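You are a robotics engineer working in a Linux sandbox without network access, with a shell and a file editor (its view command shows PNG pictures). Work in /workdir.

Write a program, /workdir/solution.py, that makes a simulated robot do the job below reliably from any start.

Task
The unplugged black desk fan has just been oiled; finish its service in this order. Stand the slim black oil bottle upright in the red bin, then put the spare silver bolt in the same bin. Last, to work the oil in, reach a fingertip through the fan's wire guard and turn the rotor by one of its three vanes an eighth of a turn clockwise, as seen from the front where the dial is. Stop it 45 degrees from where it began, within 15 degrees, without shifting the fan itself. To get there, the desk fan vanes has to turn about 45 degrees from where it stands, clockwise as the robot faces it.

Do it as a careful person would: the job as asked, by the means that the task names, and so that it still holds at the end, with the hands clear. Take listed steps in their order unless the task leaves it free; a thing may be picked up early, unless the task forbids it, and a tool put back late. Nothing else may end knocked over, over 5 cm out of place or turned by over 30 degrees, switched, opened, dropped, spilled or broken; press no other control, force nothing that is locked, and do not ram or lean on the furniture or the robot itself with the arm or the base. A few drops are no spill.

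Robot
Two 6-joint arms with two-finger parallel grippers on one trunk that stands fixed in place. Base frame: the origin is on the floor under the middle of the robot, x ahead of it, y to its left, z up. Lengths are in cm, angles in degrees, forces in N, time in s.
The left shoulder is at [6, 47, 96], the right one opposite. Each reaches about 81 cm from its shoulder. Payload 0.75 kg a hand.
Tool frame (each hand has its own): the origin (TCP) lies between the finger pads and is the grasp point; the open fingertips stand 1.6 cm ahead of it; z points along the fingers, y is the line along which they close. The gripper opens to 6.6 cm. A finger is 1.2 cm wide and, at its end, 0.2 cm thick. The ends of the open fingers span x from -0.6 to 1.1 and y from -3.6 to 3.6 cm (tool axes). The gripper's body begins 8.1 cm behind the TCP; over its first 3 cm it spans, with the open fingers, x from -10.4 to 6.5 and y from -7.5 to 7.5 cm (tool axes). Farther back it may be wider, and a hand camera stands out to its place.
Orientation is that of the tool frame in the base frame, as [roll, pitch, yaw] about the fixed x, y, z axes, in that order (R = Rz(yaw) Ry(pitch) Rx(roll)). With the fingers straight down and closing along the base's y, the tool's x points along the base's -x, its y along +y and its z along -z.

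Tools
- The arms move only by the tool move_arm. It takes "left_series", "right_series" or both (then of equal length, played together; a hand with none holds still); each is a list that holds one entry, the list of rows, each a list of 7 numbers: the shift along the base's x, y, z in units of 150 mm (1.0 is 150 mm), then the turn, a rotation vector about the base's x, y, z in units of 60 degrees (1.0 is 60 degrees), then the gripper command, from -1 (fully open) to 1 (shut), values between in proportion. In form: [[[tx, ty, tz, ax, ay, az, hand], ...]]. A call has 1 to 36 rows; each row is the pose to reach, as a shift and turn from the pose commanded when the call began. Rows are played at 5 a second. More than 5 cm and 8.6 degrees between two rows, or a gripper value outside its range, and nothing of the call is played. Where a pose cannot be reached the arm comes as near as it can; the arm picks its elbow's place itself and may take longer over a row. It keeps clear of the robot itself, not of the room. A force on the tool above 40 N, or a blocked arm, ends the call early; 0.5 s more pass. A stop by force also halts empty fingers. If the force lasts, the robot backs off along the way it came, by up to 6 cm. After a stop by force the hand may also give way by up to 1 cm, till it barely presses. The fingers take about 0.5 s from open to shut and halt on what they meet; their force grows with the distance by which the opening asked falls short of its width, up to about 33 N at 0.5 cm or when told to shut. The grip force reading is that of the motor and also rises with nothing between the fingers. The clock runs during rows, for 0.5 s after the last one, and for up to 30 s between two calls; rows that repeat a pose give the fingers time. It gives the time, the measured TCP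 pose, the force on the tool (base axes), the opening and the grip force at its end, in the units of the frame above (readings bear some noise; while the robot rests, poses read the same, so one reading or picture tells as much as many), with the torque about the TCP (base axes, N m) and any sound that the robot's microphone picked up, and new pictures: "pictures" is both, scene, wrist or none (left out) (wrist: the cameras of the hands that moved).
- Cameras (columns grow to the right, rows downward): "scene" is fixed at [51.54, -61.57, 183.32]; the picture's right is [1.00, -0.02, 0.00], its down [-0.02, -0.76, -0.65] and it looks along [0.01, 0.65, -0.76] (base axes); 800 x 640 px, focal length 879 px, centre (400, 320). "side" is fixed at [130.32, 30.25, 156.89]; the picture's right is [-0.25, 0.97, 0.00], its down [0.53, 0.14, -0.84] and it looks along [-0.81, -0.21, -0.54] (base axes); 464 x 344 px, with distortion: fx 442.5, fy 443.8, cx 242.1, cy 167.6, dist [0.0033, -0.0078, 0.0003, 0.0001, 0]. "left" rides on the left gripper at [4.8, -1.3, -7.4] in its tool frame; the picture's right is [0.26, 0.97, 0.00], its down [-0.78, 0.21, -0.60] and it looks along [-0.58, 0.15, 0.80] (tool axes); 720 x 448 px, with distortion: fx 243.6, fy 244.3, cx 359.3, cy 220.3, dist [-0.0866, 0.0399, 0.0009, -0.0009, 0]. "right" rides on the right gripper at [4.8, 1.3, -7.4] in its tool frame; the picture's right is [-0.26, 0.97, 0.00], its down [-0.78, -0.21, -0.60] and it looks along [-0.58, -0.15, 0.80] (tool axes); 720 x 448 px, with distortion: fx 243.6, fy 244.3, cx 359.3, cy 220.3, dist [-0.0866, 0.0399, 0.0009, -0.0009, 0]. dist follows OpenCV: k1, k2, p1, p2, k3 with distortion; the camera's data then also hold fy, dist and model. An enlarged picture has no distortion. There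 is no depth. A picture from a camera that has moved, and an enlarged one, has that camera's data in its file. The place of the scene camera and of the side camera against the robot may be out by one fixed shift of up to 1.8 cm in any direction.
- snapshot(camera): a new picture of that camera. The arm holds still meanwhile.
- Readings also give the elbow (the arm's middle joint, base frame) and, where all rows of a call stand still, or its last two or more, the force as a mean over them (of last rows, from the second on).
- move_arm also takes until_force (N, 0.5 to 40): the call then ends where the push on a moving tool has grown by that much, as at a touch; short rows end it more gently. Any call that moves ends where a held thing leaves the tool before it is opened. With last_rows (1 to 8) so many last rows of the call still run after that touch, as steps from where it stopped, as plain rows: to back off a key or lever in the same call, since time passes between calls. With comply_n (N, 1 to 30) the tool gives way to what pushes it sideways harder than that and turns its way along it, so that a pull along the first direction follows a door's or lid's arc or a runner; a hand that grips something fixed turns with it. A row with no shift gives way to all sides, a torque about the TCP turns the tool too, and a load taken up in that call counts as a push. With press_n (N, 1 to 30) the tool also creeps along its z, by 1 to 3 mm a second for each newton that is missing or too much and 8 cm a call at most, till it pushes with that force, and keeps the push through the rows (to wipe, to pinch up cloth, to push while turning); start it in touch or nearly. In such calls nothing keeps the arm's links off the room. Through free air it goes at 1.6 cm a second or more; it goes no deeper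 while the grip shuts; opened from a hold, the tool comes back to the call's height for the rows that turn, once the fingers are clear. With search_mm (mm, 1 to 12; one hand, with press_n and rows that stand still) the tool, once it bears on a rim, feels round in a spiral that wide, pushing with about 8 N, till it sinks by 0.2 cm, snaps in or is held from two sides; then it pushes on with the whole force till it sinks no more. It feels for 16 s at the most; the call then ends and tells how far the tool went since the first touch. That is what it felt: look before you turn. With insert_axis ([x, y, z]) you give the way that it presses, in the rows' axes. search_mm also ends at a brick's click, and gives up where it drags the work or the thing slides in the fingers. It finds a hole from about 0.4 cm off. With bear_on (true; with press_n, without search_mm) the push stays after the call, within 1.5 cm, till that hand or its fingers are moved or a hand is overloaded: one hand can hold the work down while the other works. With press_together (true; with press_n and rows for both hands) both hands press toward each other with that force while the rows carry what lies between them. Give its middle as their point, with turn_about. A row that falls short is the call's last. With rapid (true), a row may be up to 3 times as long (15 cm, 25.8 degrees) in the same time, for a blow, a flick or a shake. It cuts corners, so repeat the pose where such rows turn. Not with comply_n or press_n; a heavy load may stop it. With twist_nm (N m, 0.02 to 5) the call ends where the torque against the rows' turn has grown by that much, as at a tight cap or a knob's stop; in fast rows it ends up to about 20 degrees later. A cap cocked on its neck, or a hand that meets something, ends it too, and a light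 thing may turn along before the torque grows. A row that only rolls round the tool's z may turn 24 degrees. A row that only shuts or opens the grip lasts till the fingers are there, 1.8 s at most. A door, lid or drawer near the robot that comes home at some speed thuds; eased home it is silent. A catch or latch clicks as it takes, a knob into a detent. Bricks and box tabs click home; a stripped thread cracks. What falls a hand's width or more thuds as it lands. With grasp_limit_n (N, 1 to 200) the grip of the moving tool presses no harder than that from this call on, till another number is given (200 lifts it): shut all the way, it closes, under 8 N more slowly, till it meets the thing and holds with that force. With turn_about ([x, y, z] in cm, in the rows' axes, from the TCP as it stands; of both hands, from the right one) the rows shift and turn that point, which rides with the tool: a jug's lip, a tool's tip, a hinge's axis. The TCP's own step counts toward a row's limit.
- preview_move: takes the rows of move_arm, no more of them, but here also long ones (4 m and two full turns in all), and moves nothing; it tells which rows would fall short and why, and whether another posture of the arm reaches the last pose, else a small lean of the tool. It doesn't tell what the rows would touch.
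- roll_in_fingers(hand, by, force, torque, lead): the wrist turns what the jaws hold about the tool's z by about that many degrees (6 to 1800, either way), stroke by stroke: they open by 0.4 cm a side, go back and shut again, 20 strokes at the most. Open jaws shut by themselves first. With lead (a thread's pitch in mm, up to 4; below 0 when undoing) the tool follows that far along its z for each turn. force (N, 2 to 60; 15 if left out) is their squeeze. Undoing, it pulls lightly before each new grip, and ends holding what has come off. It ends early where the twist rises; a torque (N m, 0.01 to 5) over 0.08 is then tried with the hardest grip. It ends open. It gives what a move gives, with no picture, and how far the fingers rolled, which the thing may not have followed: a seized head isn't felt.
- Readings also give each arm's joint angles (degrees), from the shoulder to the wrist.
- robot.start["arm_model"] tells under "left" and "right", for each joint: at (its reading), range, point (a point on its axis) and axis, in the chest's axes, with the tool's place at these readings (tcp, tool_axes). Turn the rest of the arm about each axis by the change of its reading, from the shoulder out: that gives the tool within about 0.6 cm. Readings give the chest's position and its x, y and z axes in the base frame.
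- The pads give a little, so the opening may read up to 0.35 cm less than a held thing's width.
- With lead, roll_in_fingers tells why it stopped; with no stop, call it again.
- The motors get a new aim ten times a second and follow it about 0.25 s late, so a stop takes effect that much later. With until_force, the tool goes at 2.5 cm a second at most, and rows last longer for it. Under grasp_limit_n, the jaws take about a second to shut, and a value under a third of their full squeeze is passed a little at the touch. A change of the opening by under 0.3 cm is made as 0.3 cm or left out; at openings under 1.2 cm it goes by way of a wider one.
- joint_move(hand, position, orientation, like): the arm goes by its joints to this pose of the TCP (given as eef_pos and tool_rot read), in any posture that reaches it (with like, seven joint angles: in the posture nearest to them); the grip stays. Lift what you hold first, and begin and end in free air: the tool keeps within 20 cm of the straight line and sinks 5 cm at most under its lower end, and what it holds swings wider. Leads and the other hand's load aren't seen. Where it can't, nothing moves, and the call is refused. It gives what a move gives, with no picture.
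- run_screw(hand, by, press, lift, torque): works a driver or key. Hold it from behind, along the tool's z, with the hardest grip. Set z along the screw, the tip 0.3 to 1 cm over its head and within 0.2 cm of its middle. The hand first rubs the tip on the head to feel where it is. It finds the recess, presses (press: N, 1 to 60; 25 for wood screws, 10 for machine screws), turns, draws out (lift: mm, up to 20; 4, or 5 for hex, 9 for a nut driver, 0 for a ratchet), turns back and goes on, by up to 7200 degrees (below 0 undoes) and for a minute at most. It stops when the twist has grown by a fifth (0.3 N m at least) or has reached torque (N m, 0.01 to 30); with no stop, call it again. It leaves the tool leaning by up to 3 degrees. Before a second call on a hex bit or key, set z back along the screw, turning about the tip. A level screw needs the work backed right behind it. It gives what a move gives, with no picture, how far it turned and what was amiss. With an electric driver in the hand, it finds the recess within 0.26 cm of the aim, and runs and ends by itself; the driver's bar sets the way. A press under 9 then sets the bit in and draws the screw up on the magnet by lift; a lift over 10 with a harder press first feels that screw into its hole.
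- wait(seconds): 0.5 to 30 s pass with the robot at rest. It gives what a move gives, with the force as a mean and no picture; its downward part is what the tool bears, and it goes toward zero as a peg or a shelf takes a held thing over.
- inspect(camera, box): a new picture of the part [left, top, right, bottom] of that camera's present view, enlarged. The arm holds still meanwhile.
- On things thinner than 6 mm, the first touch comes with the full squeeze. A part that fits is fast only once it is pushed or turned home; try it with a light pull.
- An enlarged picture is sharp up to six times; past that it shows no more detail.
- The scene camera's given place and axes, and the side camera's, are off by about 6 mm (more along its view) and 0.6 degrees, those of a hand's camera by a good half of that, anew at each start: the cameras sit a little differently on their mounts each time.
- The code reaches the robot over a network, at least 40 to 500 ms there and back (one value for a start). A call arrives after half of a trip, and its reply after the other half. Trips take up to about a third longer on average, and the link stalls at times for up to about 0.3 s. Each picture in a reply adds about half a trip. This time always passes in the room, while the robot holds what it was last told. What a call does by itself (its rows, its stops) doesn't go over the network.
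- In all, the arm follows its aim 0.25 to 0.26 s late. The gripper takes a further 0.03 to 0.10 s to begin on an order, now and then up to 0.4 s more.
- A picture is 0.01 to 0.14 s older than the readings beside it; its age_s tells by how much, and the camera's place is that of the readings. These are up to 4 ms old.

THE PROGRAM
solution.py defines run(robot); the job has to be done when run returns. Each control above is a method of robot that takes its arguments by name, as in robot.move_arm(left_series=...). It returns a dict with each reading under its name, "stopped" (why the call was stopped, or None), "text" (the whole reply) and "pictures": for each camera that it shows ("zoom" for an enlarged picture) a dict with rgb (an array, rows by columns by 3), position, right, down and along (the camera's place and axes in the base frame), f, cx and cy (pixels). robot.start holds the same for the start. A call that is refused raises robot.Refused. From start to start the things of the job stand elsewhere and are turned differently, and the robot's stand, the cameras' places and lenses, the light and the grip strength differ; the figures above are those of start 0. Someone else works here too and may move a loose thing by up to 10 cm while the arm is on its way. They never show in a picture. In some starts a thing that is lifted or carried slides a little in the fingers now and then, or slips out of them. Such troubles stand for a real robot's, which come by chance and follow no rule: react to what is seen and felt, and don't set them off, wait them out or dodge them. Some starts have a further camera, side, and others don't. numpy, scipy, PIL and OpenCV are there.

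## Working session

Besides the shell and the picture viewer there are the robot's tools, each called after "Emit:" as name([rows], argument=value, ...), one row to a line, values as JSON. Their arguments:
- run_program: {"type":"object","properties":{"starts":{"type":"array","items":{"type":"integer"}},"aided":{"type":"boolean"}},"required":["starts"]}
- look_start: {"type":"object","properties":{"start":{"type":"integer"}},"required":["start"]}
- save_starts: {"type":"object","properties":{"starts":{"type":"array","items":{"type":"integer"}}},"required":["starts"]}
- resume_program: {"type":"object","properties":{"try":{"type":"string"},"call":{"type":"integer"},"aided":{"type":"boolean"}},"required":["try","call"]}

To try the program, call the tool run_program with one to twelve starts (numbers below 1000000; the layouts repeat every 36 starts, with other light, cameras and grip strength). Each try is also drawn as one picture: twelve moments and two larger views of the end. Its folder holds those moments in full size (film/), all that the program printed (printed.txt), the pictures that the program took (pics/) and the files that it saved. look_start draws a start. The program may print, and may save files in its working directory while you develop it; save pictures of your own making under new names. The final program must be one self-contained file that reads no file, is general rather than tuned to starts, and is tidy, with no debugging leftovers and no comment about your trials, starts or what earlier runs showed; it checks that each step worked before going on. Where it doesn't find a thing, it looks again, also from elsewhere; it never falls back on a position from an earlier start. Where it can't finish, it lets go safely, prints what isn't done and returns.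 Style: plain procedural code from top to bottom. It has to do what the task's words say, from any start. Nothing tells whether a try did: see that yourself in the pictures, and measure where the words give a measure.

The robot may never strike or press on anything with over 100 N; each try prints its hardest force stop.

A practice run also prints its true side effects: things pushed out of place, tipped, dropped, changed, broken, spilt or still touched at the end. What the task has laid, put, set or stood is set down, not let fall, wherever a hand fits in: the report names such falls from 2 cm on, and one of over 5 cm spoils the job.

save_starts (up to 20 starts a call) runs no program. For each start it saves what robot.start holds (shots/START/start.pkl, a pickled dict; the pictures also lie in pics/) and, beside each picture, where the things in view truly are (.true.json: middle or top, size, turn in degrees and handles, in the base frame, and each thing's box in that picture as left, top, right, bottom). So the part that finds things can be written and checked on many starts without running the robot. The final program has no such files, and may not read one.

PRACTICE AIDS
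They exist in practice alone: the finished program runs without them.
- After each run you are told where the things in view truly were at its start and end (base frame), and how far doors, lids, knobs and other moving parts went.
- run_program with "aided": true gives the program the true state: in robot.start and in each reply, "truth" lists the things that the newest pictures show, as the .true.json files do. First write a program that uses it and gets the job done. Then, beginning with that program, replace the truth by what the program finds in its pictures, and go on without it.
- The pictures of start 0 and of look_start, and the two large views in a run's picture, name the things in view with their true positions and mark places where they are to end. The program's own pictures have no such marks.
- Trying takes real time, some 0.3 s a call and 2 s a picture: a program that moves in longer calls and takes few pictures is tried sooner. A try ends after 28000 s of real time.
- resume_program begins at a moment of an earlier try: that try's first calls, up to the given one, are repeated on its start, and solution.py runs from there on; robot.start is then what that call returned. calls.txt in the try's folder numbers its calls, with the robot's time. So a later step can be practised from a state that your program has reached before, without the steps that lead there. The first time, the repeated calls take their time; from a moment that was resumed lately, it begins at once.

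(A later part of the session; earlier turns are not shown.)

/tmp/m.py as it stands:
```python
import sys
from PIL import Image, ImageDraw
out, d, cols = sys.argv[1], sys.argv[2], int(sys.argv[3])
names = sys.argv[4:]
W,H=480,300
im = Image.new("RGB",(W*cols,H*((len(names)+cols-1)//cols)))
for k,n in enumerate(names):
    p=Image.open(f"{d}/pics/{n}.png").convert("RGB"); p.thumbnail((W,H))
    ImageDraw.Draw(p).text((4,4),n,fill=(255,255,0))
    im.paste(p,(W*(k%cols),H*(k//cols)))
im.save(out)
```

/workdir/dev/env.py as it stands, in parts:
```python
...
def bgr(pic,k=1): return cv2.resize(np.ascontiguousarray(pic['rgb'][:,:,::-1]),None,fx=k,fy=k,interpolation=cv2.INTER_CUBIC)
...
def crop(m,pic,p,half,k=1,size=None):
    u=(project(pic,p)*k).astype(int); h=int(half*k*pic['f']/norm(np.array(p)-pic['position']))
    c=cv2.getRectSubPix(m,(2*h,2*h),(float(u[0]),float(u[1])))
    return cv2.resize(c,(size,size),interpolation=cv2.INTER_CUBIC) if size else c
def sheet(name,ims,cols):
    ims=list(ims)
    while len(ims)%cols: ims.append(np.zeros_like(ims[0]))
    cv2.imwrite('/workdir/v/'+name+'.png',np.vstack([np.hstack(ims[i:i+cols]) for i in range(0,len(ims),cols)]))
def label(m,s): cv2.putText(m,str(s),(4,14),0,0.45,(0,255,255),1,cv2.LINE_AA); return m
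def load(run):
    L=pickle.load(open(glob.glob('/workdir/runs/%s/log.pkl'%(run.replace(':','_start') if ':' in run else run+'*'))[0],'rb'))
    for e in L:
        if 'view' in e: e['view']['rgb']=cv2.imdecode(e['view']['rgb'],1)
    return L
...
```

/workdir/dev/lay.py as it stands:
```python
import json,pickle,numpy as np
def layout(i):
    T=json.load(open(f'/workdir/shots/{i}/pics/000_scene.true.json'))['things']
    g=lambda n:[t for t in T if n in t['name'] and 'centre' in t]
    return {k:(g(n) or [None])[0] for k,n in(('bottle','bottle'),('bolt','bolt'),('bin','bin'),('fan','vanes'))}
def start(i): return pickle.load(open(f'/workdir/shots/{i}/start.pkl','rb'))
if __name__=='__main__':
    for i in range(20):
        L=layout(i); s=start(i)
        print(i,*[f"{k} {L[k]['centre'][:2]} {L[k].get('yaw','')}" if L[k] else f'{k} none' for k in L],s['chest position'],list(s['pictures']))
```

Emit:
run_program(starts=[8013,8028,8066,8104,8142,8182,8220,8258,8296,8334,8372,8410])

```text
start 8013: the program ran to its end; ended at 743 s after 273 calls; force stops 0; side effects: bolt was let fall 3 cm into its place; picture: runs/060_start8013/film.png
truly, at the start (base frame, cm): sealed contact oil bottle middle [56.7, -4.7, 91.5], turned 99.0 degrees; rework bin top [67.2, 7.1, 85.3], turned 93.0 degrees; bolt middle [57.2, -22.4, 85.9], turned -15.0 degrees; rework bin middle [67.2, 7.1, 88.0], turned 93.0 degrees; desk fan vanes middle [69.3, -20.0, 111.5], turned to -0.0 degrees (shut 0.0, open 180.0)
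truly, at the end (base frame, cm): sealed contact oil bottle middle [61.8, 3.3, 91.8], turned 93.0 degrees; rework bin top [66.9, 7.2, 85.3], turned 96.0 degrees; bolt middle [64.4, 7.1, 86.2], turned 97.0 degrees; rework bin middle [66.9, 7.2, 88.0], turned 96.0 degrees; desk fan vanes middle [69.4, -20.0, 111.5], turned to 43.1 degrees (shut 0.0, open 180.0); desk fan speed dial middle [66.5, -20.1, 89.7], turned to 0.0 degrees (shut 0.0, open 120.0); desk fan middle [73.5, -20.0, 104.9], turned -90.0 degrees
truly, parts that move: desk fan vanes turns from 0 (shut) to 180 (open) degrees: -0 at the start, -0 to 43.1 on the way, 43.1 at the end; desk fan speed dial turns from 0 (shut) to 120 (open) degrees: 0 at the start, 0 to 0 on the way, 0 at the end; insulation tester power switch turns from -7 (shut) to 7 (open) degrees: -7 at the start, -7 to -7 on the way, -7 at the end; programming jig power switch turns from -7 (shut) to 7 (open) degrees: -7 at the start, -7 to -7 on the way, -7 at the end; programming jig flash key slides from 0 (shut) to 3 (open) mm: -0 at the start, -0 to -0 on the way, -0 at the end; programming jig test key slides from 0 (shut) to 3 (open) mm: -0 at the start, -0 to -0 on the way, -0 at the end; programming jig clamp turns from 0 (shut) to 80 (open) degrees: -0 at the start, -0 to -0 on the way, -0 at the end; insulation tester hood turns from 0 (shut) to 80 (open) degrees: -0 at the start, -0 to -0 on the way, -0 at the end
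Done: bottle and bolt are in the bin, and the rotor has turned by 42 degrees.

start 8028: the program ran to its end; ended at 515 s after 207 calls; force stops 0; side effects: none; picture: runs/060_start8028/film.png
truly, at the start (base frame, cm): sealed contact oil bottle middle [61.9, 5.4, 91.5], turned 70.0 degrees; rework bin top [66.0, 20.6, 85.3], turned -60.0 degrees; bolt middle [55.5, -8.7, 85.9], turned -67.0 degrees; rework bin middle [66.0, 20.6, 88.0], turned -60.0 degrees; desk fan vanes middle [69.3, -15.0, 111.5], turned to -0.0 degrees (shut 0.0, open 180.0)
truly, at the end (base frame, cm): sealed contact oil bottle middle [70.8, 21.9, 91.8], turned 96.0 degrees; rework bin top [66.0, 20.6, 85.3], turned -60.0 degrees; bolt middle [66.5, 19.8, 86.1], turned -59.0 degrees; rework bin middle [66.0, 20.6, 88.0], turned -60.0 degrees; desk fan vanes middle [69.4, -15.0, 111.5], turned to 45.8 degrees (shut 0.0, open 180.0); desk fan speed dial middle [66.5, -15.1, 89.7], turned to 0.0 degrees (shut 0.0, open 120.0); desk fan middle [73.5, -15.0, 104.9], turned -90.0 degrees
truly, parts that move: desk fan vanes turns from 0 (shut) to 180 (open) degrees: -0 at the start, -0 to 45.8 on the way, 45.8 at the end; desk fan speed dial turns from 0 (shut) to 120 (open) degrees: 0 at the start, 0 to 0 on the way, 0 at the end; programming jig power switch turns from -7 (shut) to 7 (open) degrees: -7 at the start, -7 to -7 on the way, -7 at the end; programming jig flash key slides from 0 (shut) to 3 (open) mm: -0 at the start, -0 to -0 on the way, -0 at the end; programming jig test key slides from 0 (shut) to 3 (open) mm: -0 at the start, -0 to -0 on the way, -0 at the end; insulation tester power switch turns from -7 (shut) to 7 (open) degrees: -7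 at the start, -7 to -7 on the way, -7 at the end; programming jig clamp turns from 0 (shut) to 80 (open) degrees: -0 at the start, -0 to -0 on the way, -0 at the end; insulation tester hood turns from 0 (shut) to 80 (open) degrees: -0 at the start, -0 to -0 on the way, -0 at the end
Done: bottle and bolt are in the bin, and the rotor has turned by 45 degrees.

start 8066: the program ran to its end; ended at 738 s after 284 calls; force stops 0; side effects: none; picture: runs/060_start8066/film.png
truly, at the start (base frame, cm): sealed contact oil bottle middle [52.6, -9.8, 91.5], turned -23.0 degrees; rework bin top [61.0, 18.0, 85.3], turned -45.0 degrees; bolt middle [55.5, -19.8, 85.9], turned 169.0 degrees; rework bin middle [61.0, 18.0, 88.0], turned -45.0 degrees; desk fan vanes middle [69.3, -20.0, 111.5], turned to -0.0 degrees (shut 0.0, open 180.0)
truly, at the end (base frame, cm): sealed contact oil bottle middle [66.1, 20.0, 91.8], turned 42.0 degrees; rework bin top [60.9, 17.7, 85.3], turned -44.0 degrees; bolt middle [61.6, 16.1, 86.1], turned 141.0 degrees; rework bin middle [60.9, 17.7, 88.0], turned -44.0 degrees; desk fan vanes middle [69.4, -20.1, 111.5], turned to 44.7 degrees (shut 0.0, open 180.0); desk fan speed dial middle [66.6, -20.1, 89.7], turned to 0.0 degrees (shut 0.0, open 120.0); desk fan middle [73.6, -20.1, 104.9], turned -89.0 degrees
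truly, parts that move: desk fan vanes turns from 0 (shut) to 180 (open) degrees: -0 at the start, -0 to 44.7 on the way, 44.7 at the end; desk fan speed dial turns from 0 (shut) to 120 (open) degrees: 0 at the start, 0 to 0 on the way, 0 at the end; programming jig power switch turns from -7 (shut) to 7 (open) degrees: -7 at the start, -7 to -7 on the way, -7 at the end; programming jig flash key slides from 0 (shut) to 3 (open) mm: -0 at the start, -0 to -0 on the way, -0 at the end; programming jig test key slides from 0 (shut) to 3 (open) mm: -0 at the start, -0 to -0 on the way, -0 at the end; insulation tester power switch turns from -7 (shut) to 7 (open) degrees: -7 at the start, -7 to -7 on the way, -7 at the end; programming jig clamp turns from 0 (shut) to 80 (open) degrees: -0 at the start, -0 to -0 on the way, -0 at the end; insulation tester hood turns from 0 (shut) to 80 (open) degrees: -0 at the start, -0 to -0 on the way, -0 at the end
Done: bottle and bolt are in the bin, and the rotor has turned by 44 degrees.

start 8104: the program ran to its end; ended at 670 s after 281 calls; force stops 0; side effects: none; picture: runs/060_start8104/film.png
truly, at the start (base frame, cm): sealed contact oil bottle middle [50.0, -13.6, 91.5], turned 174.0 degrees; rework bin top [60.6, 10.3, 85.3], turned 118.0 degrees; bolt middle [59.1, -12.5, 85.9], turned -87.0 degrees; rework bin middle [60.6, 10.3, 88.0], turned 118.0 degrees; desk fan vanes middle [69.3, -15.0, 111.5], turned to -0.0 degrees (shut 0.0, open 180.0)
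truly, at the end (base frame, cm): sealed contact oil bottle middle [67.2, 9.8, 91.8], turned -147.0 degrees; rework bin top [60.3, 10.1, 85.3], turned 118.0 degrees; bolt middle [60.5, 7.9, 86.1], turned 123.0 degrees; rework bin middle [60.3, 10.1, 88.0], turned 118.0 degrees; desk fan vanes middle [69.4, -15.0, 111.5], turned to 39.1 degrees (shut 0.0, open 180.0); desk fan speed dial middle [66.5, -15.0, 89.7], turned to 0.0 degrees (shut 0.0, open 120.0); desk fan middle [73.5, -15.0, 104.9], turned -90.0 degrees
truly, parts that move: desk fan vanes turns from 0 (shut) to 180 (open) degrees: -0 at the start, -0 to 39.1 on the way, 39.1 at the end; desk fan speed dial turns from 0 (shut) to 120 (open) degrees: 0 at the start, 0 to 0 on the way, 0 at the end; insulation tester power switch turns from -7 (shut) to 7 (open) degrees: -7 at the start, -7 to -7 on the way, -7 at the end; programming jig flash key slides from 0 (shut) to 3 (open) mm: -0 at the start, -0 to -0 on the way, -0 at the end; programming jig power switch turns from -7 (shut) to 7 (open) degrees: -7 at the start, -7 to -7 on the way, -7 at the end; programming jig test key slides from 0 (shut) to 3 (open) mm: -0 at the start, -0 to -0 on the way, -0 at the end; programming jig clamp turns from 0 (shut) to 80 (open) degrees: -0 at the start, -0 to -0 on the way, -0 at the end; insulation tester hood turns from 0 (shut) to 80 (open) degrees: -0 at the start, -0 to -0 on the way, -0 at the end
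Done: bottle and bolt are in the bin, and the rotor has turned by 39 degrees.

start 8142: the program ran to its end; ended at 711 s after 282 calls; force stops 0; side effects: none; picture: runs/060_start8142/film.png
truly, at the start (base frame, cm): sealed contact oil bottle middle [58.5, -15.5, 91.5], turned 109.0 degrees; rework bin top [59.6, 15.6, 85.3], turned 149.0 degrees; bolt middle [56.7, -20.5, 85.9], turned -168.0 degrees; rework bin middle [59.6, 15.6, 88.0], turned 149.0 degrees; desk fan vanes middle [69.3, -20.0, 111.5], turned to -0.0 degrees (shut 0.0, open 180.0)
truly, at the end (base frame, cm): sealed contact oil bottle middle [63.8, 17.3, 91.8], turned -167.0 degrees; rework bin top [59.7, 14.9, 85.3], turned 149.0 degrees; bolt middle [61.1, 13.4, 86.2], turned 152.0 degrees; rework bin middle [59.7, 14.9, 88.0], turned 149.0 degrees; desk fan vanes middle [69.4, -20.1, 111.5], turned to 43.2 degrees (shut 0.0, open 180.0); desk fan speed dial middle [66.5, -20.1, 89.7], turned to 0.0 degrees (shut 0.0, open 120.0); desk fan middle [73.5, -20.0, 104.9], turned -90.0 degrees
truly, parts that move: desk fan vanes turns from 0 (shut) to 180 (open) degrees: -0 at the start, -0 to 43.2 on the way, 43.2 at the end; desk fan speed dial turns from 0 (shut) to 120 (open) degrees: 0 at the start, 0 to 0 on the way, 0 at the end; programming jig power switch turns from -7 (shut) to 7 (open) degrees: -7 at the start, -7 to -7 on the way, -7 at the end; programming jig flash key slides from 0 (shut) to 3 (open) mm: -0 at the start, -0 to -0 on the way, -0 at the end; programming jig test key slides from 0 (shut) to 3 (open) mm: -0 at the start, -0 to -0 on the way, -0 at the end; programming jig clamp turns from 0 (shut) to 80 (open) degrees: -0 at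 the start, -0 to -0 on the way, -0 at the end; insulation tester power switch turns from -7 (shut) to 7 (open) degrees: -7 at the start, -7 to -7 on the way, -7 at the end; insulation tester hood turns from 0 (shut) to 80 (open) degrees: -0 at the start, -0 to -0 on the way, -0 at the end
Done: bottle and bolt are in the bin, and the rotor has turned by 43 degrees.

start 8182: the program ran to its end; ended at 858 s after 350 calls; force stops 0; side effects: none; picture: runs/060_start8182/film.png
truly, at the start (base frame, cm): sealed contact oil bottle middle [57.6, -8.1, 91.5], turned 4.0 degrees; rework bin top [65.7, 13.1, 85.3], turned 101.0 degrees; bolt middle [55.8, -28.1, 85.9], turned 89.0 degrees; rework bin middle [65.7, 13.1, 88.0], turned 101.0 degrees; desk fan vanes middle [69.3, -20.0, 111.5], turned to -0.0 degrees (shut 0.0, open 180.0)
truly, at the end (base frame, cm): sealed contact oil bottle middle [69.8, 14.1, 91.8], turned 39.0 degrees; rework bin top [65.7, 13.1, 85.3], turned 101.0 degrees; bolt middle [66.6, 10.6, 86.2], turned 33.0 degrees; rework bin middle [65.7, 13.1, 88.0], turned 101.0 degrees; desk fan vanes middle [69.4, -20.1, 111.5], turned to 39.6 degrees (shut 0.0, open 180.0); desk fan speed dial middle [66.5, -20.1, 89.7], turned to 0.0 degrees (shut 0.0, open 120.0); desk fan middle [73.6, -20.0, 104.9], turned -89.0 degrees
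truly, parts that move: desk fan vanes turns from 0 (shut) to 180 (open) degrees: -0 at the start, -0 to 39.6 on the way, 39.6 at the end; desk fan speed dial turns from 0 (shut) to 120 (open) degrees: 0 at the start, 0 to 0 on the way, 0 at the end; programming jig power switch turns from -7 (shut) to 7 (open) degrees: -7 at the start, -7 to -7 on the way, -7 at the end; programming jig flash key slides from 0 (shut) to 3 (open) mm: -0 at the start, -0 to -0 on the way, -0 at the end; programming jig test key slides from 0 (shut) to 3 (open) mm: -0 at the start, -0 to -0 on the way, -0 at the end; insulation tester power switch turns from -7 (shut) to 7 (open) degrees: -7 at the start, -7 to -7 on the way, -7 at the end; programming jig clamp turns from 0 (shut) to 80 (open) degrees: -0 at the start, -0 to -0 on the way, -0 at the end; insulation tester hood turns from 0 (shut) to 80 (open) degrees: -0 at the start, -0 to -0 on the way, -0 at the end
Done: bottle and bolt are in the bin, and the rotor has turned by 40 degrees.

start 8220: the program ran to its end; ended at 660 s after 252 calls; force stops 0; side effects: none; picture: runs/060_start8220/film.png
truly, at the start (base frame, cm): sealed contact oil bottle middle [55.4, 0.5, 91.5], turned 179.0 degrees; rework bin top [63.1, 19.5, 85.3], turned 169.0 degrees; bolt middle [52.5, -29.7, 85.9], turned 3.0 degrees; rework bin middle [63.1, 19.5, 88.0], turned 169.0 degrees; desk fan vanes middle [69.3, -20.0, 111.5], turned to -0.0 degrees (shut 0.0, open 180.0)
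truly, at the end (base frame, cm): sealed contact oil bottle middle [65.9, 15.9, 91.8], turned -160.0 degrees; rework bin top [63.1, 19.5, 85.3], turned 169.0 degrees; bolt middle [66.0, 22.7, 86.2], turned 170.0 degrees; rework bin middle [63.1, 19.5, 88.0], turned 169.0 degrees; desk fan vanes middle [69.3, -20.0, 111.5], turned to 43.4 degrees (shut 0.0, open 180.0); desk fan speed dial middle [66.5, -20.0, 89.7], turned to 0.0 degrees (shut 0.0, open 120.0); desk fan middle [73.5, -20.0, 104.9], turned -90.0 degrees
truly, parts that move: desk fan vanes turns from 0 (shut) to 180 (open) degrees: -0 at the start, -0 to 43.4 on the way, 43.4 at the end; desk fan speed dial turns from 0 (shut) to 120 (open) degrees: 0 at the start, 0 to 0 on the way, 0 at the end; insulation tester power switch turns from -7 (shut) to 7 (open) degrees: -7 at the start, -7 to -7 on the way, -7 at the end; programming jig power switch turns from -7 (shut) to 7 (open) degrees: -7 at the start, -7 to -7 on the way, -7 at the end; programming jig flash key slides from 0 (shut) to 3 (open) mm: -0 at the start, -0 to -0 on the way, -0 at the end; programming jig test key slides from 0 (shut) to 3 (open) mm: -0 at the start, -0 to -0 on the way, -0 at the end; insulation tester voltage dial turns from -70 (shut) to 70 (open) degrees: -70 at the start, -70 to -70 on the way, -70 at the end; programming jig clamp turns from 0 (shut) to 80 (open) degrees: -0 at the start, -0 to -0 on the way, -0 at the end
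Done: bottle and bolt are in the bin, and the rotor has turned by 42 degrees.

start 8258: the program ran to its end; ended at 671 s after 240 calls; force stops 0; side effects: bolt was let fall 2 cm into its place; picture: runs/060_start8258/film.png
truly, at the start (base frame, cm): sealed contact oil bottle middle [51.1, -1.6, 91.5], turned 160.0 degrees; rework bin top [66.0, 9.0, 85.3], turned -87.0 degrees; bolt middle [52.8, -14.4, 85.9], turned 82.0 degrees; rework bin middle [66.0, 9.0, 88.0], turned -87.0 degrees; desk fan vanes middle [69.3, -20.0, 111.5], turned to -0.0 degrees (shut 0.0, open 180.0)
truly, at the end (base frame, cm): sealed contact oil bottle middle [69.6, 10.4, 91.8], turned -167.0 degrees; rework bin top [66.0, 9.0, 85.3], turned -87.0 degrees; bolt middle [67.9, 5.0, 86.0], turned 10.0 degrees; rework bin middle [66.0, 9.0, 88.0], turned -87.0 degrees; desk fan vanes middle [69.4, -20.1, 111.5], turned to 41.3 degrees (shut 0.0, open 180.0); desk fan speed dial middle [66.5, -20.1, 89.7], turned to 0.0 degrees (shut 0.0, open 120.0); desk fan middle [73.6, -20.0, 104.9], turned -89.0 degrees
truly, parts that move: desk fan vanes turns from 0 (shut) to 180 (open) degrees: -0 at the start, -0 to 41.3 on the way, 41.3 at the end; desk fan speed dial turns from 0 (shut) to 120 (open) degrees: 0 at the start, 0 to 0 on the way, 0 at the end; insulation tester power switch turns from -7 (shut) to 7 (open) degrees: -7 at the start, -7 to -7 on the way, -7 at the end; programming jig power switch turns from -7 (shut) to 7 (open) degrees: -7 at the start, -7 to -7 on the way, -7 at the end; programming jig flash key slides from 0 (shut) to 3 (open) mm: -0 at the start, -0 to -0 on the way, -0 at the end; programming jig clamp turns from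 0 (shut) to 80 (open) degrees: -0 at the start, -0 to -0 on the way, -0 at the end; programming jig test key slides from 0 (shut) to 3 (open) mm: -0 at the start, -0 to -0 on the way, -0 at the end; insulation tester hood turns from 0 (shut) to 80 (open) degrees: -0 at the start, -0 to -0 on the way, -0 at the end
Done: bottle and bolt are in the bin, and the rotor has turned by 41 degrees.

start 8296: the program ran to its end; ended at 700 s after 246 calls; force stops 0; side effects: none; picture: runs/060_start8296/film.png
truly, at the start (base frame, cm): sealed contact oil bottle middle [50.8, -6.1, 91.5], turned 0.0 degrees; rework bin top [65.1, 16.6, 85.3], turned -29.0 degrees; bolt middle [56.6, -27.2, 85.9], turned -70.0 degrees; rework bin middle [65.1, 16.6, 88.0], turned -29.0 degrees; desk fan vanes middle [69.3, -20.0, 111.5], turned to -0.0 degrees (shut 0.0, open 180.0)
truly, at the end (base frame, cm): sealed contact oil bottle middle [71.5, 19.9, 91.8], turned 27.0 degrees; rework bin top [65.4, 16.6, 85.3], turned -30.0 degrees; bolt middle [65.9, 13.5, 86.2], turned -32.0 degrees; rework bin middle [65.4, 16.6, 88.0], turned -30.0 degrees; desk fan vanes middle [69.4, -20.0, 111.5], turned to 43.4 degrees (shut 0.0, open 180.0); desk fan speed dial middle [66.5, -20.1, 89.7], turned to 0.0 degrees (shut 0.0, open 120.0); desk fan middle [73.5, -20.0, 104.9], turned -90.0 degrees
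truly, parts that move: desk fan vanes turns from 0 (shut) to 180 (open) degrees: -0 at the start, -0 to 43.4 on the way, 43.4 at the end; desk fan speed dial turns from 0 (shut) to 120 (open) degrees: 0 at the start, 0 to 0 on the way, 0 at the end; programming jig power switch turns from -7 (shut) to 7 (open) degrees: -7 at the start, -7 to -7 on the way, -7 at the end; programming jig flash key slides from 0 (shut) to 3 (open) mm: -0 at the start, -0 to -0 on the way, -0 at the end; programming jig test key slides from 0 (shut) to 3 (open) mm: -0 at the start, -0 to -0 on the way, -0 at the end; insulation tester power switch turns from -7 (shut) to 7 (open) degrees: -7 at the start, -7 to -7 on the way, -7 at the end; programming jig clamp turns from 0 (shut) to 80 (open) degrees: -0 at the start, -0 to -0 on the way, -0 at the end; insulation tester hood turns from 0 (shut) to 80 (open) degrees: -0 at the start, -0 to -0 on the way, -0 at the end
Done: bottle and bolt are in the bin, and the rotor has turned by 44 degrees.

start 8334: the program ran to its end; ended at 642 s after 285 calls; force stops 0; side effects: none; picture: runs/060_start8334/film.png
truly, at the start (base frame, cm): sealed contact oil bottle middle [51.2, -1.3, 91.5], turned -74.0 degrees; rework bin top [59.1, 23.6, 85.3], turned 102.0 degrees; bolt middle [58.2, -8.0, 85.9], turned 28.0 degrees; rework bin middle [59.1, 23.6, 88.0], turned 102.0 degrees; desk fan vanes middle [69.3, -15.0, 111.5], turned to -0.0 degrees (shut 0.0, open 180.0)
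truly, at the end (base frame, cm): sealed contact oil bottle middle [63.9, 23.3, 91.8], turned -17.0 degrees; rework bin top [59.1, 23.6, 85.3], turned 102.0 degrees; bolt middle [57.4, 23.3, 86.0], turned 7.0 degrees; rework bin middle [59.1, 23.6, 88.0], turned 102.0 degrees; desk fan vanes middle [69.3, -15.0, 111.5], turned to 40.4 degrees (shut 0.0, open 180.0); desk fan speed dial middle [66.5, -15.0, 89.7], turned to 0.0 degrees (shut 0.0, open 120.0); desk fan middle [73.5, -15.0, 104.9], turned -90.0 degrees
truly, parts that move: desk fan vanes turns from 0 (shut) to 180 (open) degrees: -0 at the start, -0 to 40.4 on the way, 40.4 at the end; desk fan speed dial turns from 0 (shut) to 120 (open) degrees: 0 at the start, 0 to 0 on the way, 0 at the end; insulation tester power switch turns from -7 (shut) to 7 (open) degrees: -7 at the start, -7 to -7 on the way, -7 at the end; programming jig power switch turns from -7 (shut) to 7 (open) degrees: -7 at the start, -7 to -7 on the way, -7 at the end; programming jig flash key slides from 0 (shut) to 3 (open) mm: -0 at the start, -0 to -0 on the way, -0 at the end; programming jig test key slides from 0 (shut) to 3 (open) mm: -0 at the start, -0 to -0 on the way, -0 at the end; programming jig clamp turns from 0 (shut) to 80 (open) degrees: -0 at the start, -0 to -0 on the way, -0 at the end; insulation tester hood turns from 0 (shut) to 80 (open) degrees: -0 at the start, -0 to -0 on the way, -0 at the end
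Done: bottle and bolt are in the bin, and the rotor has turned by 41 degrees.

start 8372: the program ran to its end; ended at 717 s after 249 calls; force stops 0; side effects: none; picture: runs/060_start8372/film.png
truly, at the start (base frame, cm): sealed contact oil bottle middle [53.4, -8.4, 91.5], turned 69.0 degrees; rework bin top [63.8, 6.1, 85.3], turned 142.0 degrees; bolt middle [59.5, -25.3, 85.9], turned 88.0 degrees; rework bin middle [63.8, 6.1, 88.0], turned 142.0 degrees; desk fan vanes middle [69.3, -20.0, 111.5], turned to -0.0 degrees (shut 0.0, open 180.0)
truly, at the end (base frame, cm): sealed contact oil bottle middle [61.0, 0.6, 91.8], turned 47.0 degrees; rework bin top [63.6, 5.9, 85.3], turned 142.0 degrees; bolt middle [67.0, 5.3, 88.1], turned 161.0 degrees; rework bin middle [63.6, 5.9, 88.0], turned 142.0 degrees; desk fan vanes middle [69.4, -20.0, 111.5], turned to 43.6 degrees (shut 0.0, open 180.0); desk fan speed dial middle [66.5, -20.1, 89.7], turned to 0.0 degrees (shut 0.0, open 120.0); desk fan middle [73.5, -20.0, 104.9], turned -90.0 degrees
truly, parts that move: desk fan vanes turns from 0 (shut) to 180 (open) degrees: -0 at the start, -0 to 43.6 on the way, 43.6 at the end; desk fan speed dial turns from 0 (shut) to 120 (open) degrees: 0 at the start, 0 to 0 on the way, 0 at the end; programming jig flash key slides from 0 (shut) to 3 (open) mm: -0 at the start, -0 to -0 on the way, -0 at the end; programming jig test key slides from 0 (shut) to 3 (open) mm: -0 at the start, -0 to -0 on the way, -0 at the end; programming jig power switch turns from -7 (shut) to 7 (open) degrees: -7 at the start, -7 to -7 on the way, -7 at the end; programming jig clamp turns from 0 (shut) to 80 (open) degrees: -0 at the start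, -0 to -0 on the way, -0 at the end; insulation tester power switch turns from -7 (shut) to 7 (open) degrees: -7 at the start, -7 to -7 on the way, -7 at the end; insulation tester hood turns from 0 (shut) to 80 (open) degrees: -0 at the start, -0 to -0 on the way, -0 at the end
Done: bottle and bolt are in the bin, and the rotor has turned by 42 degrees.

start 8410: the program ran to its end; ended at 804 s after 293 calls; force stops 0; side effects: none; picture: runs/060_start8410/film.png
truly, at the start (base frame, cm): sealed contact oil bottle middle [54.0, -5.0, 91.5], turned -33.0 degrees; rework bin top [58.2, 19.8, 85.3], turned 107.0 degrees; bolt middle [57.3, -25.6, 85.9], turned 114.0 degrees; rework bin middle [58.2, 19.8, 88.0], turned 107.0 degrees; desk fan vanes middle [69.3, -20.0, 111.5], turned to -0.0 degrees (shut 0.0, open 180.0)
truly, at the end (base frame, cm): sealed contact oil bottle middle [63.6, 20.4, 91.8], turned 22.0 degrees; rework bin top [58.2, 19.8, 85.3], turned 107.0 degrees; bolt middle [56.3, 17.5, 86.2], turned 135.0 degrees; rework bin middle [58.2, 19.8, 88.0], turned 107.0 degrees; desk fan vanes middle [69.4, -20.0, 111.5], turned to 43.1 degrees (shut 0.0, open 180.0); desk fan speed dial middle [66.5, -20.0, 89.7], turned to 0.0 degrees (shut 0.0, open 120.0); desk fan middle [73.5, -20.0, 104.9], turned -90.0 degrees
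truly, parts that move: desk fan vanes turns from 0 (shut) to 180 (open) degrees: -0 at the start, -0 to 43.1 on the way, 43.1 at the end; desk fan speed dial turns from 0 (shut) to 120 (open) degrees: 0 at the start, 0 to 0 on the way, 0 at the end; insulation tester power switch turns from -7 (shut) to 7 (open) degrees: -7 at the start, -7 to -7 on the way, -7 at the end; programming jig power switch turns from -7 (shut) to 7 (open) degrees: -7 at the start, -7 to -7 on the way, -7 at the end; programming jig flash key slides from 0 (shut) to 3 (open) mm: -0 at the start, -0 to -0 on the way, -0 at the end; programming jig test key slides from 0 (shut) to 3 (open) mm: -0 at the start, -0 to -0 on the way, -0 at the end; programming jig clamp turns from 0 (shut) to 80 (open) degrees: -0 at the start, -0 to -0 on the way, -0 at the end; insulation tester voltage dial turns from -70 (shut) to 70 (open) degrees: -70 at the start, -70 to -70 on the way, -70 at the end
Done: bottle and bolt are in the bin, and the rotor has turned by 42 degrees.
```

```bash
cd /workdir && python3 - <<'E'
import numpy as np
R={8013:((61.8,3.3),(66.9,7.2),96,(64.4,7.1)),8028:((70.8,21.9),(66,20.6),-60,(66.5,19.8)),8066:((66.1,20),(60.9,17.7),-44,(61.6,16.1)),8104:((67.2,9.8),(60.3,10.1),118,(60.5,7.9)),8142:((63.8,17.3),(59.7,14.9),149,(61.1,13.4)),8182:((69.8,14.1),(65.7,13.1),101,(66.6,10.6)),8220:((65.9,15.9),(63.1,19.5),169,(66,22.7)),8258:((69.6,10.4),(66,9),-87,(67.9,5)),8296:((71.5,19.9),(65.4,16.6),-30,(65.9,13.5)),8334:((63.9,23.3),(59.1,23.6),102,(57.4,23.3)),8372:((61,.6),(63.6,5.9),142,(67,5.3)),8410:((63.6,20.4),(58.2,19.8),107,(56.3,17.5))}
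for s,(b,c,a,t) in R.items():
    a=np.radians(a); M=np.array([[np.cos(a),-np.sin(a)],[np.sin(a),np.cos(a)]])
    print(s,'bottle',((np.array(b)-c)@M).round(1),'bolt',((np.array(t)-c)@M).round(1),'(half sizes 5.7, 7.95)')
E
for d in runs/060_*; do echo "$d waits $(grep -c wait $d/calls.txt)"; done; ls runs/060_start8372/pics | grep png | tr '\n' ' '; ls runs/060_start8372/film
```

```text
8013 bottle [-3.3  5.5] bolt [0.2 2.5] (half sizes 5.7, 7.95)
8028 bottle [1.3 4.8] bolt [0.9 0. ] (half sizes 5.7, 7.95)
8066 bottle [2.1 5.3] bolt [ 1.6 -0.7] (half sizes 5.7, 7.95)
8104 bottle [-3.5 -6. ] bolt [-2.   0.9] (half sizes 5.7, 7.95)
8142 bottle [-2.3 -4.2] bolt [-2.   0.6] (half sizes 5.7, 7.95)
8182 bottle [ 0.2 -4.2] bolt [-2.6 -0.4] (half sizes 5.7, 7.95)
8220 bottle [-3.4  3. ] bolt [-2.2 -3.7] (half sizes 5.7, 7.95)
8258 bottle [-1.2  3.7] bolt [4.1 1.7] (half sizes 5.7, 7.95)
8296 bottle [3.6 5.9] bolt [ 2.  -2.4] (half sizes 5.7, 7.95)
8334 bottle [-1.3 -4.6] bolt [0.1 1.7] (half sizes 5.7, 7.95)
8372 bottle [-1.2  5.8] bolt [-3.  -1.6] (half sizes 5.7, 7.95)
8410 bottle [-1.  -5.3] bolt [-1.6  2.5] (half sizes 5.7, 7.95)
runs/060_start8013 waits 2
runs/060_start8028 waits 0
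runs/060_start8066 waits 0
runs/060_start8104 waits 0
runs/060_start8142 waits 0
runs/060_start8182 waits 1
runs/060_start8220 waits 0
runs/060_start8258 waits 0
runs/060_start8296 waits 0
runs/060_start8334 waits 0
runs/060_start8372 waits 0
runs/060_start8410 waits 0
000_left.png 000_right.png 000_scene.png 000_side.png 003_left.png 006_left.png 010_left.png 013_left.png 016_left.png 021_right.png 024_right.png 027_right.png 031_right.png 034_right.png 038_left.png 040_right.png 041_scene.png 042_side.png 045_right.png 047_right.png 052_right.png 054_right.png 057_right.png 059_right.png 061_right.png 062_left.png 063_scene.png 064_side.png 084_right.png 098_right.png 105_left.png 106_right.png 107_scene.png 108_side.png 111_right.png 113_right.png 153_left.png 154_right.png 155_scene.png 156_side.png 159_left.png 161_left.png 179_right.png 180_scene.png 181_side.png 214_left.png 215_right.png 216_scene.png 217_side.png 221_left.png 222_right.png 226_left.png 227_right.png 232_right.png 235_right.png 237_right.png 240_right.png 242_right.png 244_right.png 246_right.png 248_right.png 250_right.png 252_right.png 254_right.png 256_right.png 258_right.png 260_right.png 262_right.png 264_right.png 267_right.png 269_right.png 271_right.png 273_right.png 275_right.png 280_right.png 00_0s.png
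01_39s.png
02_78s.png
03_109s.png
04_152s.png
05_216s.png
06_267s.png
07_333s.png
08_417s.png
09_478s.png
10_621s.png
11_717s.png
```

View /workdir/runs/060_start8372/film.png

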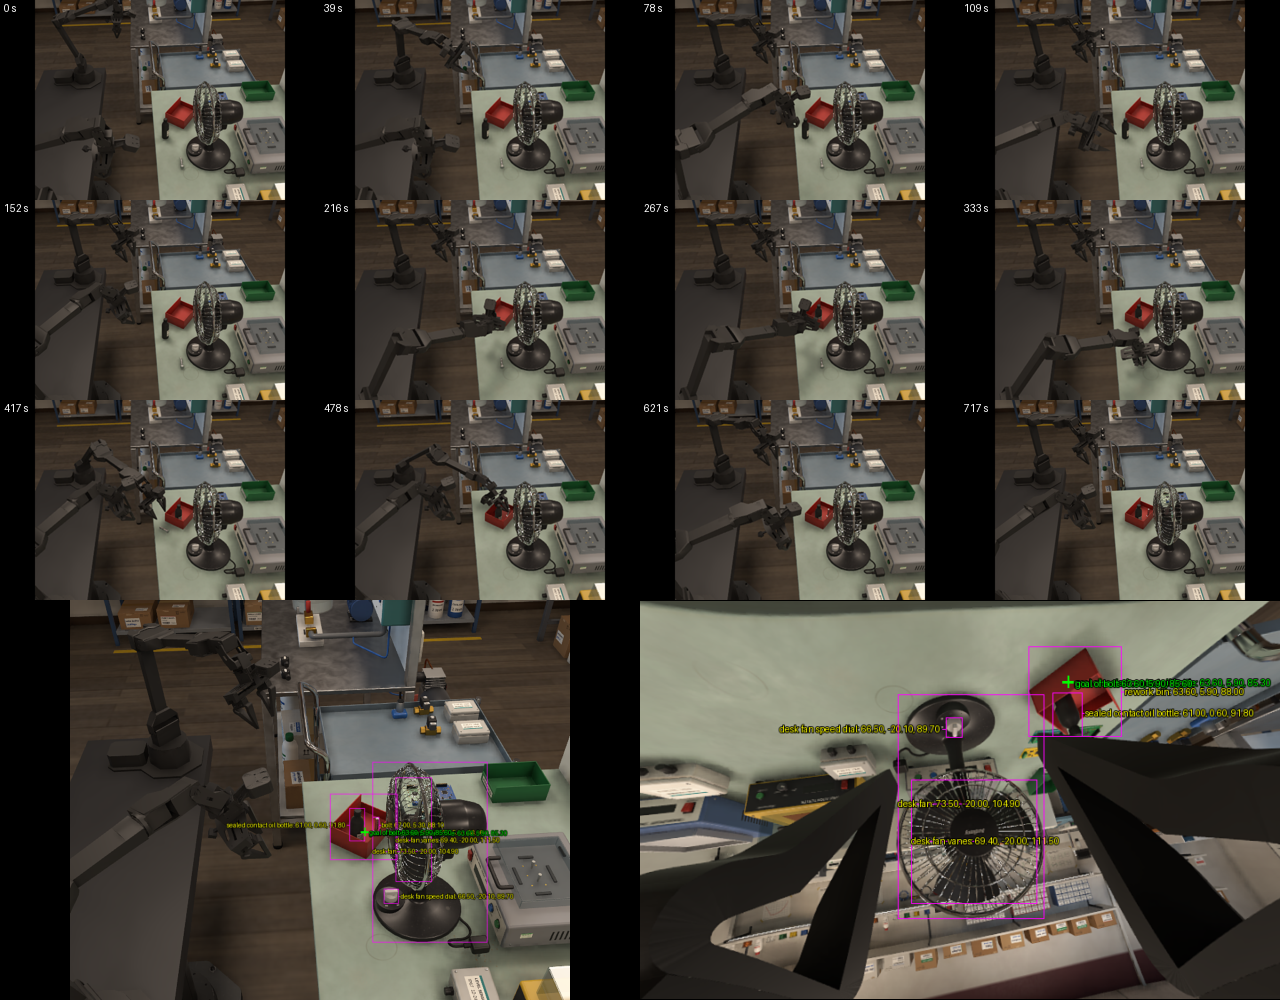

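```bash
cd /workdir/dev && cat > rp7.py <<'E'
from env import *
from PIL import Image
d='/workdir/runs/060_start8372/pics/'
def pic(n):
    j=json.load(open(d+n+'.json')); j={k:(np.array(v) if isinstance(v,list) else v) for k,v in j.items()}
    j['rgb']=np.array(Image.open(d+n+'.png').convert('RGB')); return j
ims=[]
for n in '214_left 216_scene 217_side 221_left 226_left 215_right'.split():
    v=pic(n); m=(255*(bgr(v)/255.)**.7).astype(np.uint8)
    ims.append(label(crop(m,v,np.array([65,5.5,88.]),14,1,440),n))
sheet('rp7',ims,3)
E
python3 rp7.py; cd ..; for s in 8013 8182; do echo == $s; grep -n wait runs/060_start$s/calls.txt; ls runs/060_start$s/pics | grep png | sed 's/.png//' | tr '\n' ' '; echo; done
```

```text
== 8013
42:42 226.3 s wait
62:62 314.7 s wait
000_left 000_right 000_scene 000_side 003_left 006_left 010_left 013_left 016_left 021_right 024_right 027_right 031_right 034_right 040_left 041_right 042_scene 043_side 046_left 048_left 053_left 055_left 061_left 063_right 064_scene 065_side 068_right 070_right 074_right 076_right 079_right 085_left 086_right 087_scene 088_side 091_right 093_right 097_right 099_right 102_right 104_right 106_right 107_left 108_scene 109_side 128_right 141_right 148_left 149_right 150_scene 151_side 154_right 156_right 194_left 195_right 196_scene 197_side 200_left 202_left 219_right 220_scene 221_side 251_left 252_right 253_scene 254_side 256_right 260_right 262_right 264_right 266_right 268_right 270_right 272_right 274_right 276_right 278_right 280_right 282_right 284_right 286_right 289_right 291_right 293_right 295_right 297_right 299_right 304_right 
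== 8182
236:236 620.5 s wait
000_left 000_right 000_scene 000_side 003_left 006_left 010_left 013_left 016_left 021_right 024_right 027_right 031_right 034_right 038_left 040_right 041_scene 042_side 045_right 047_right 052_right 054_right 057_right 059_right 061_right 067_right 080_right 087_left 088_right 089_scene 090_side 093_left 095_left 099_left 101_left 104_left 106_left 108_left 110_right 111_scene 112_side 131_left 144_left 146_left 149_left 151_left 153_left 154_right 155_scene 156_side 175_left 188_left 195_left 196_right 197_scene 198_side 201_right 203_right 243_left 244_right 245_scene 246_side 249_left 251_left 273_left 274_right 275_scene 276_side 279_left 281_left 297_right 298_scene 299_side 332_left 333_right 334_scene 335_side 337_right 340_right 342_right 345_right 347_right 349_right 351_right 353_right 355_right 357_right 359_right 361_right 363_right 365_right 367_right 369_right 371_right 373_right 376_right 378_right 380_right 385_right 
```

View /workdir/v/rp7.png

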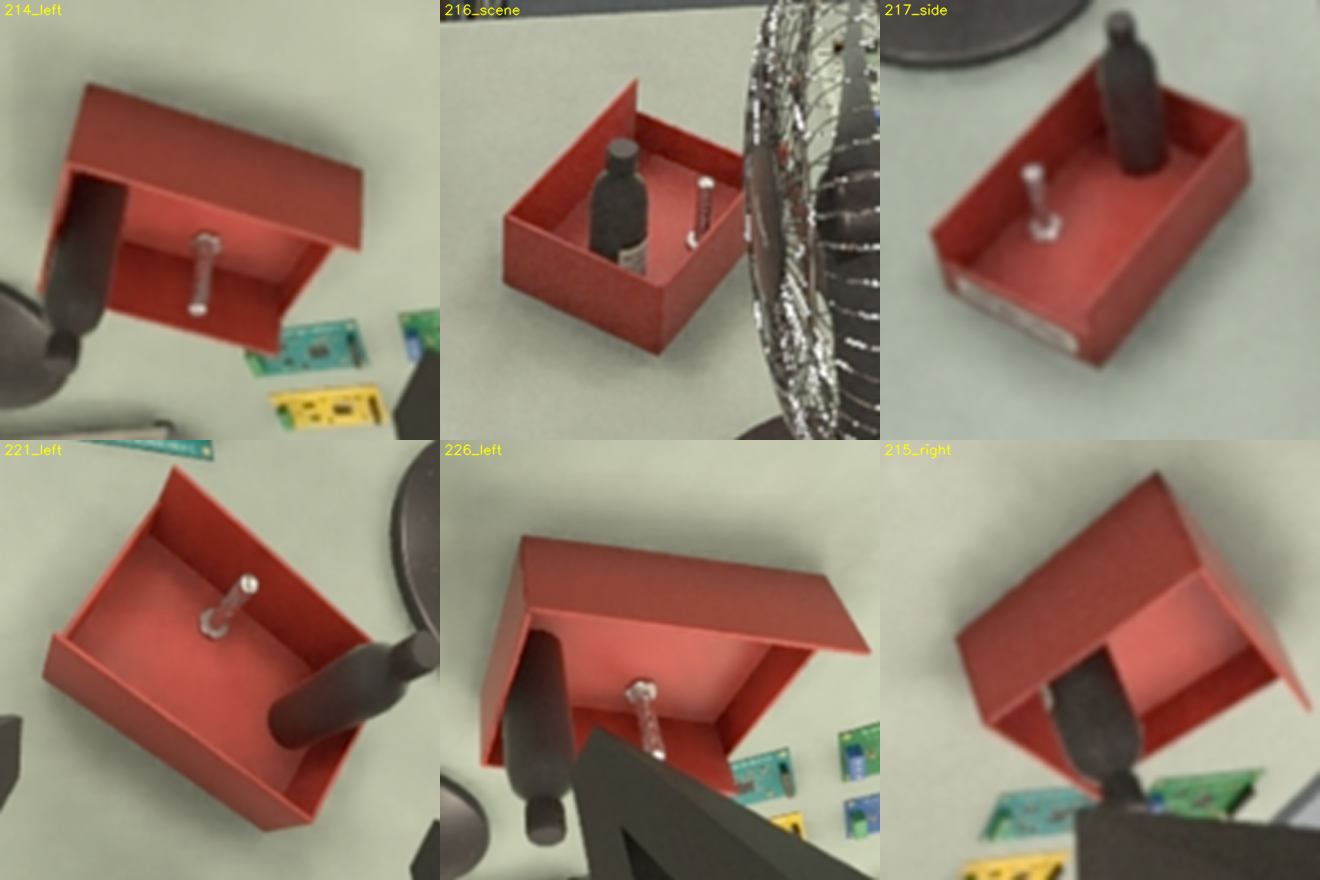

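```bash
cd /workdir && python3 /tmp/m.py /tmp/a8013.png runs/060_start8013 3 053_left 055_left 064_scene 074_right 076_right 079_right 087_scene 097_right 141_right 150_scene 220_scene 253_scene
python3 /tmp/m.py /tmp/a8182.png runs/060_start8182 3 131_left 144_left 146_left 188_left 197_scene 245_scene 251_left 275_scene 334_scene
```

```text
(no output)
```

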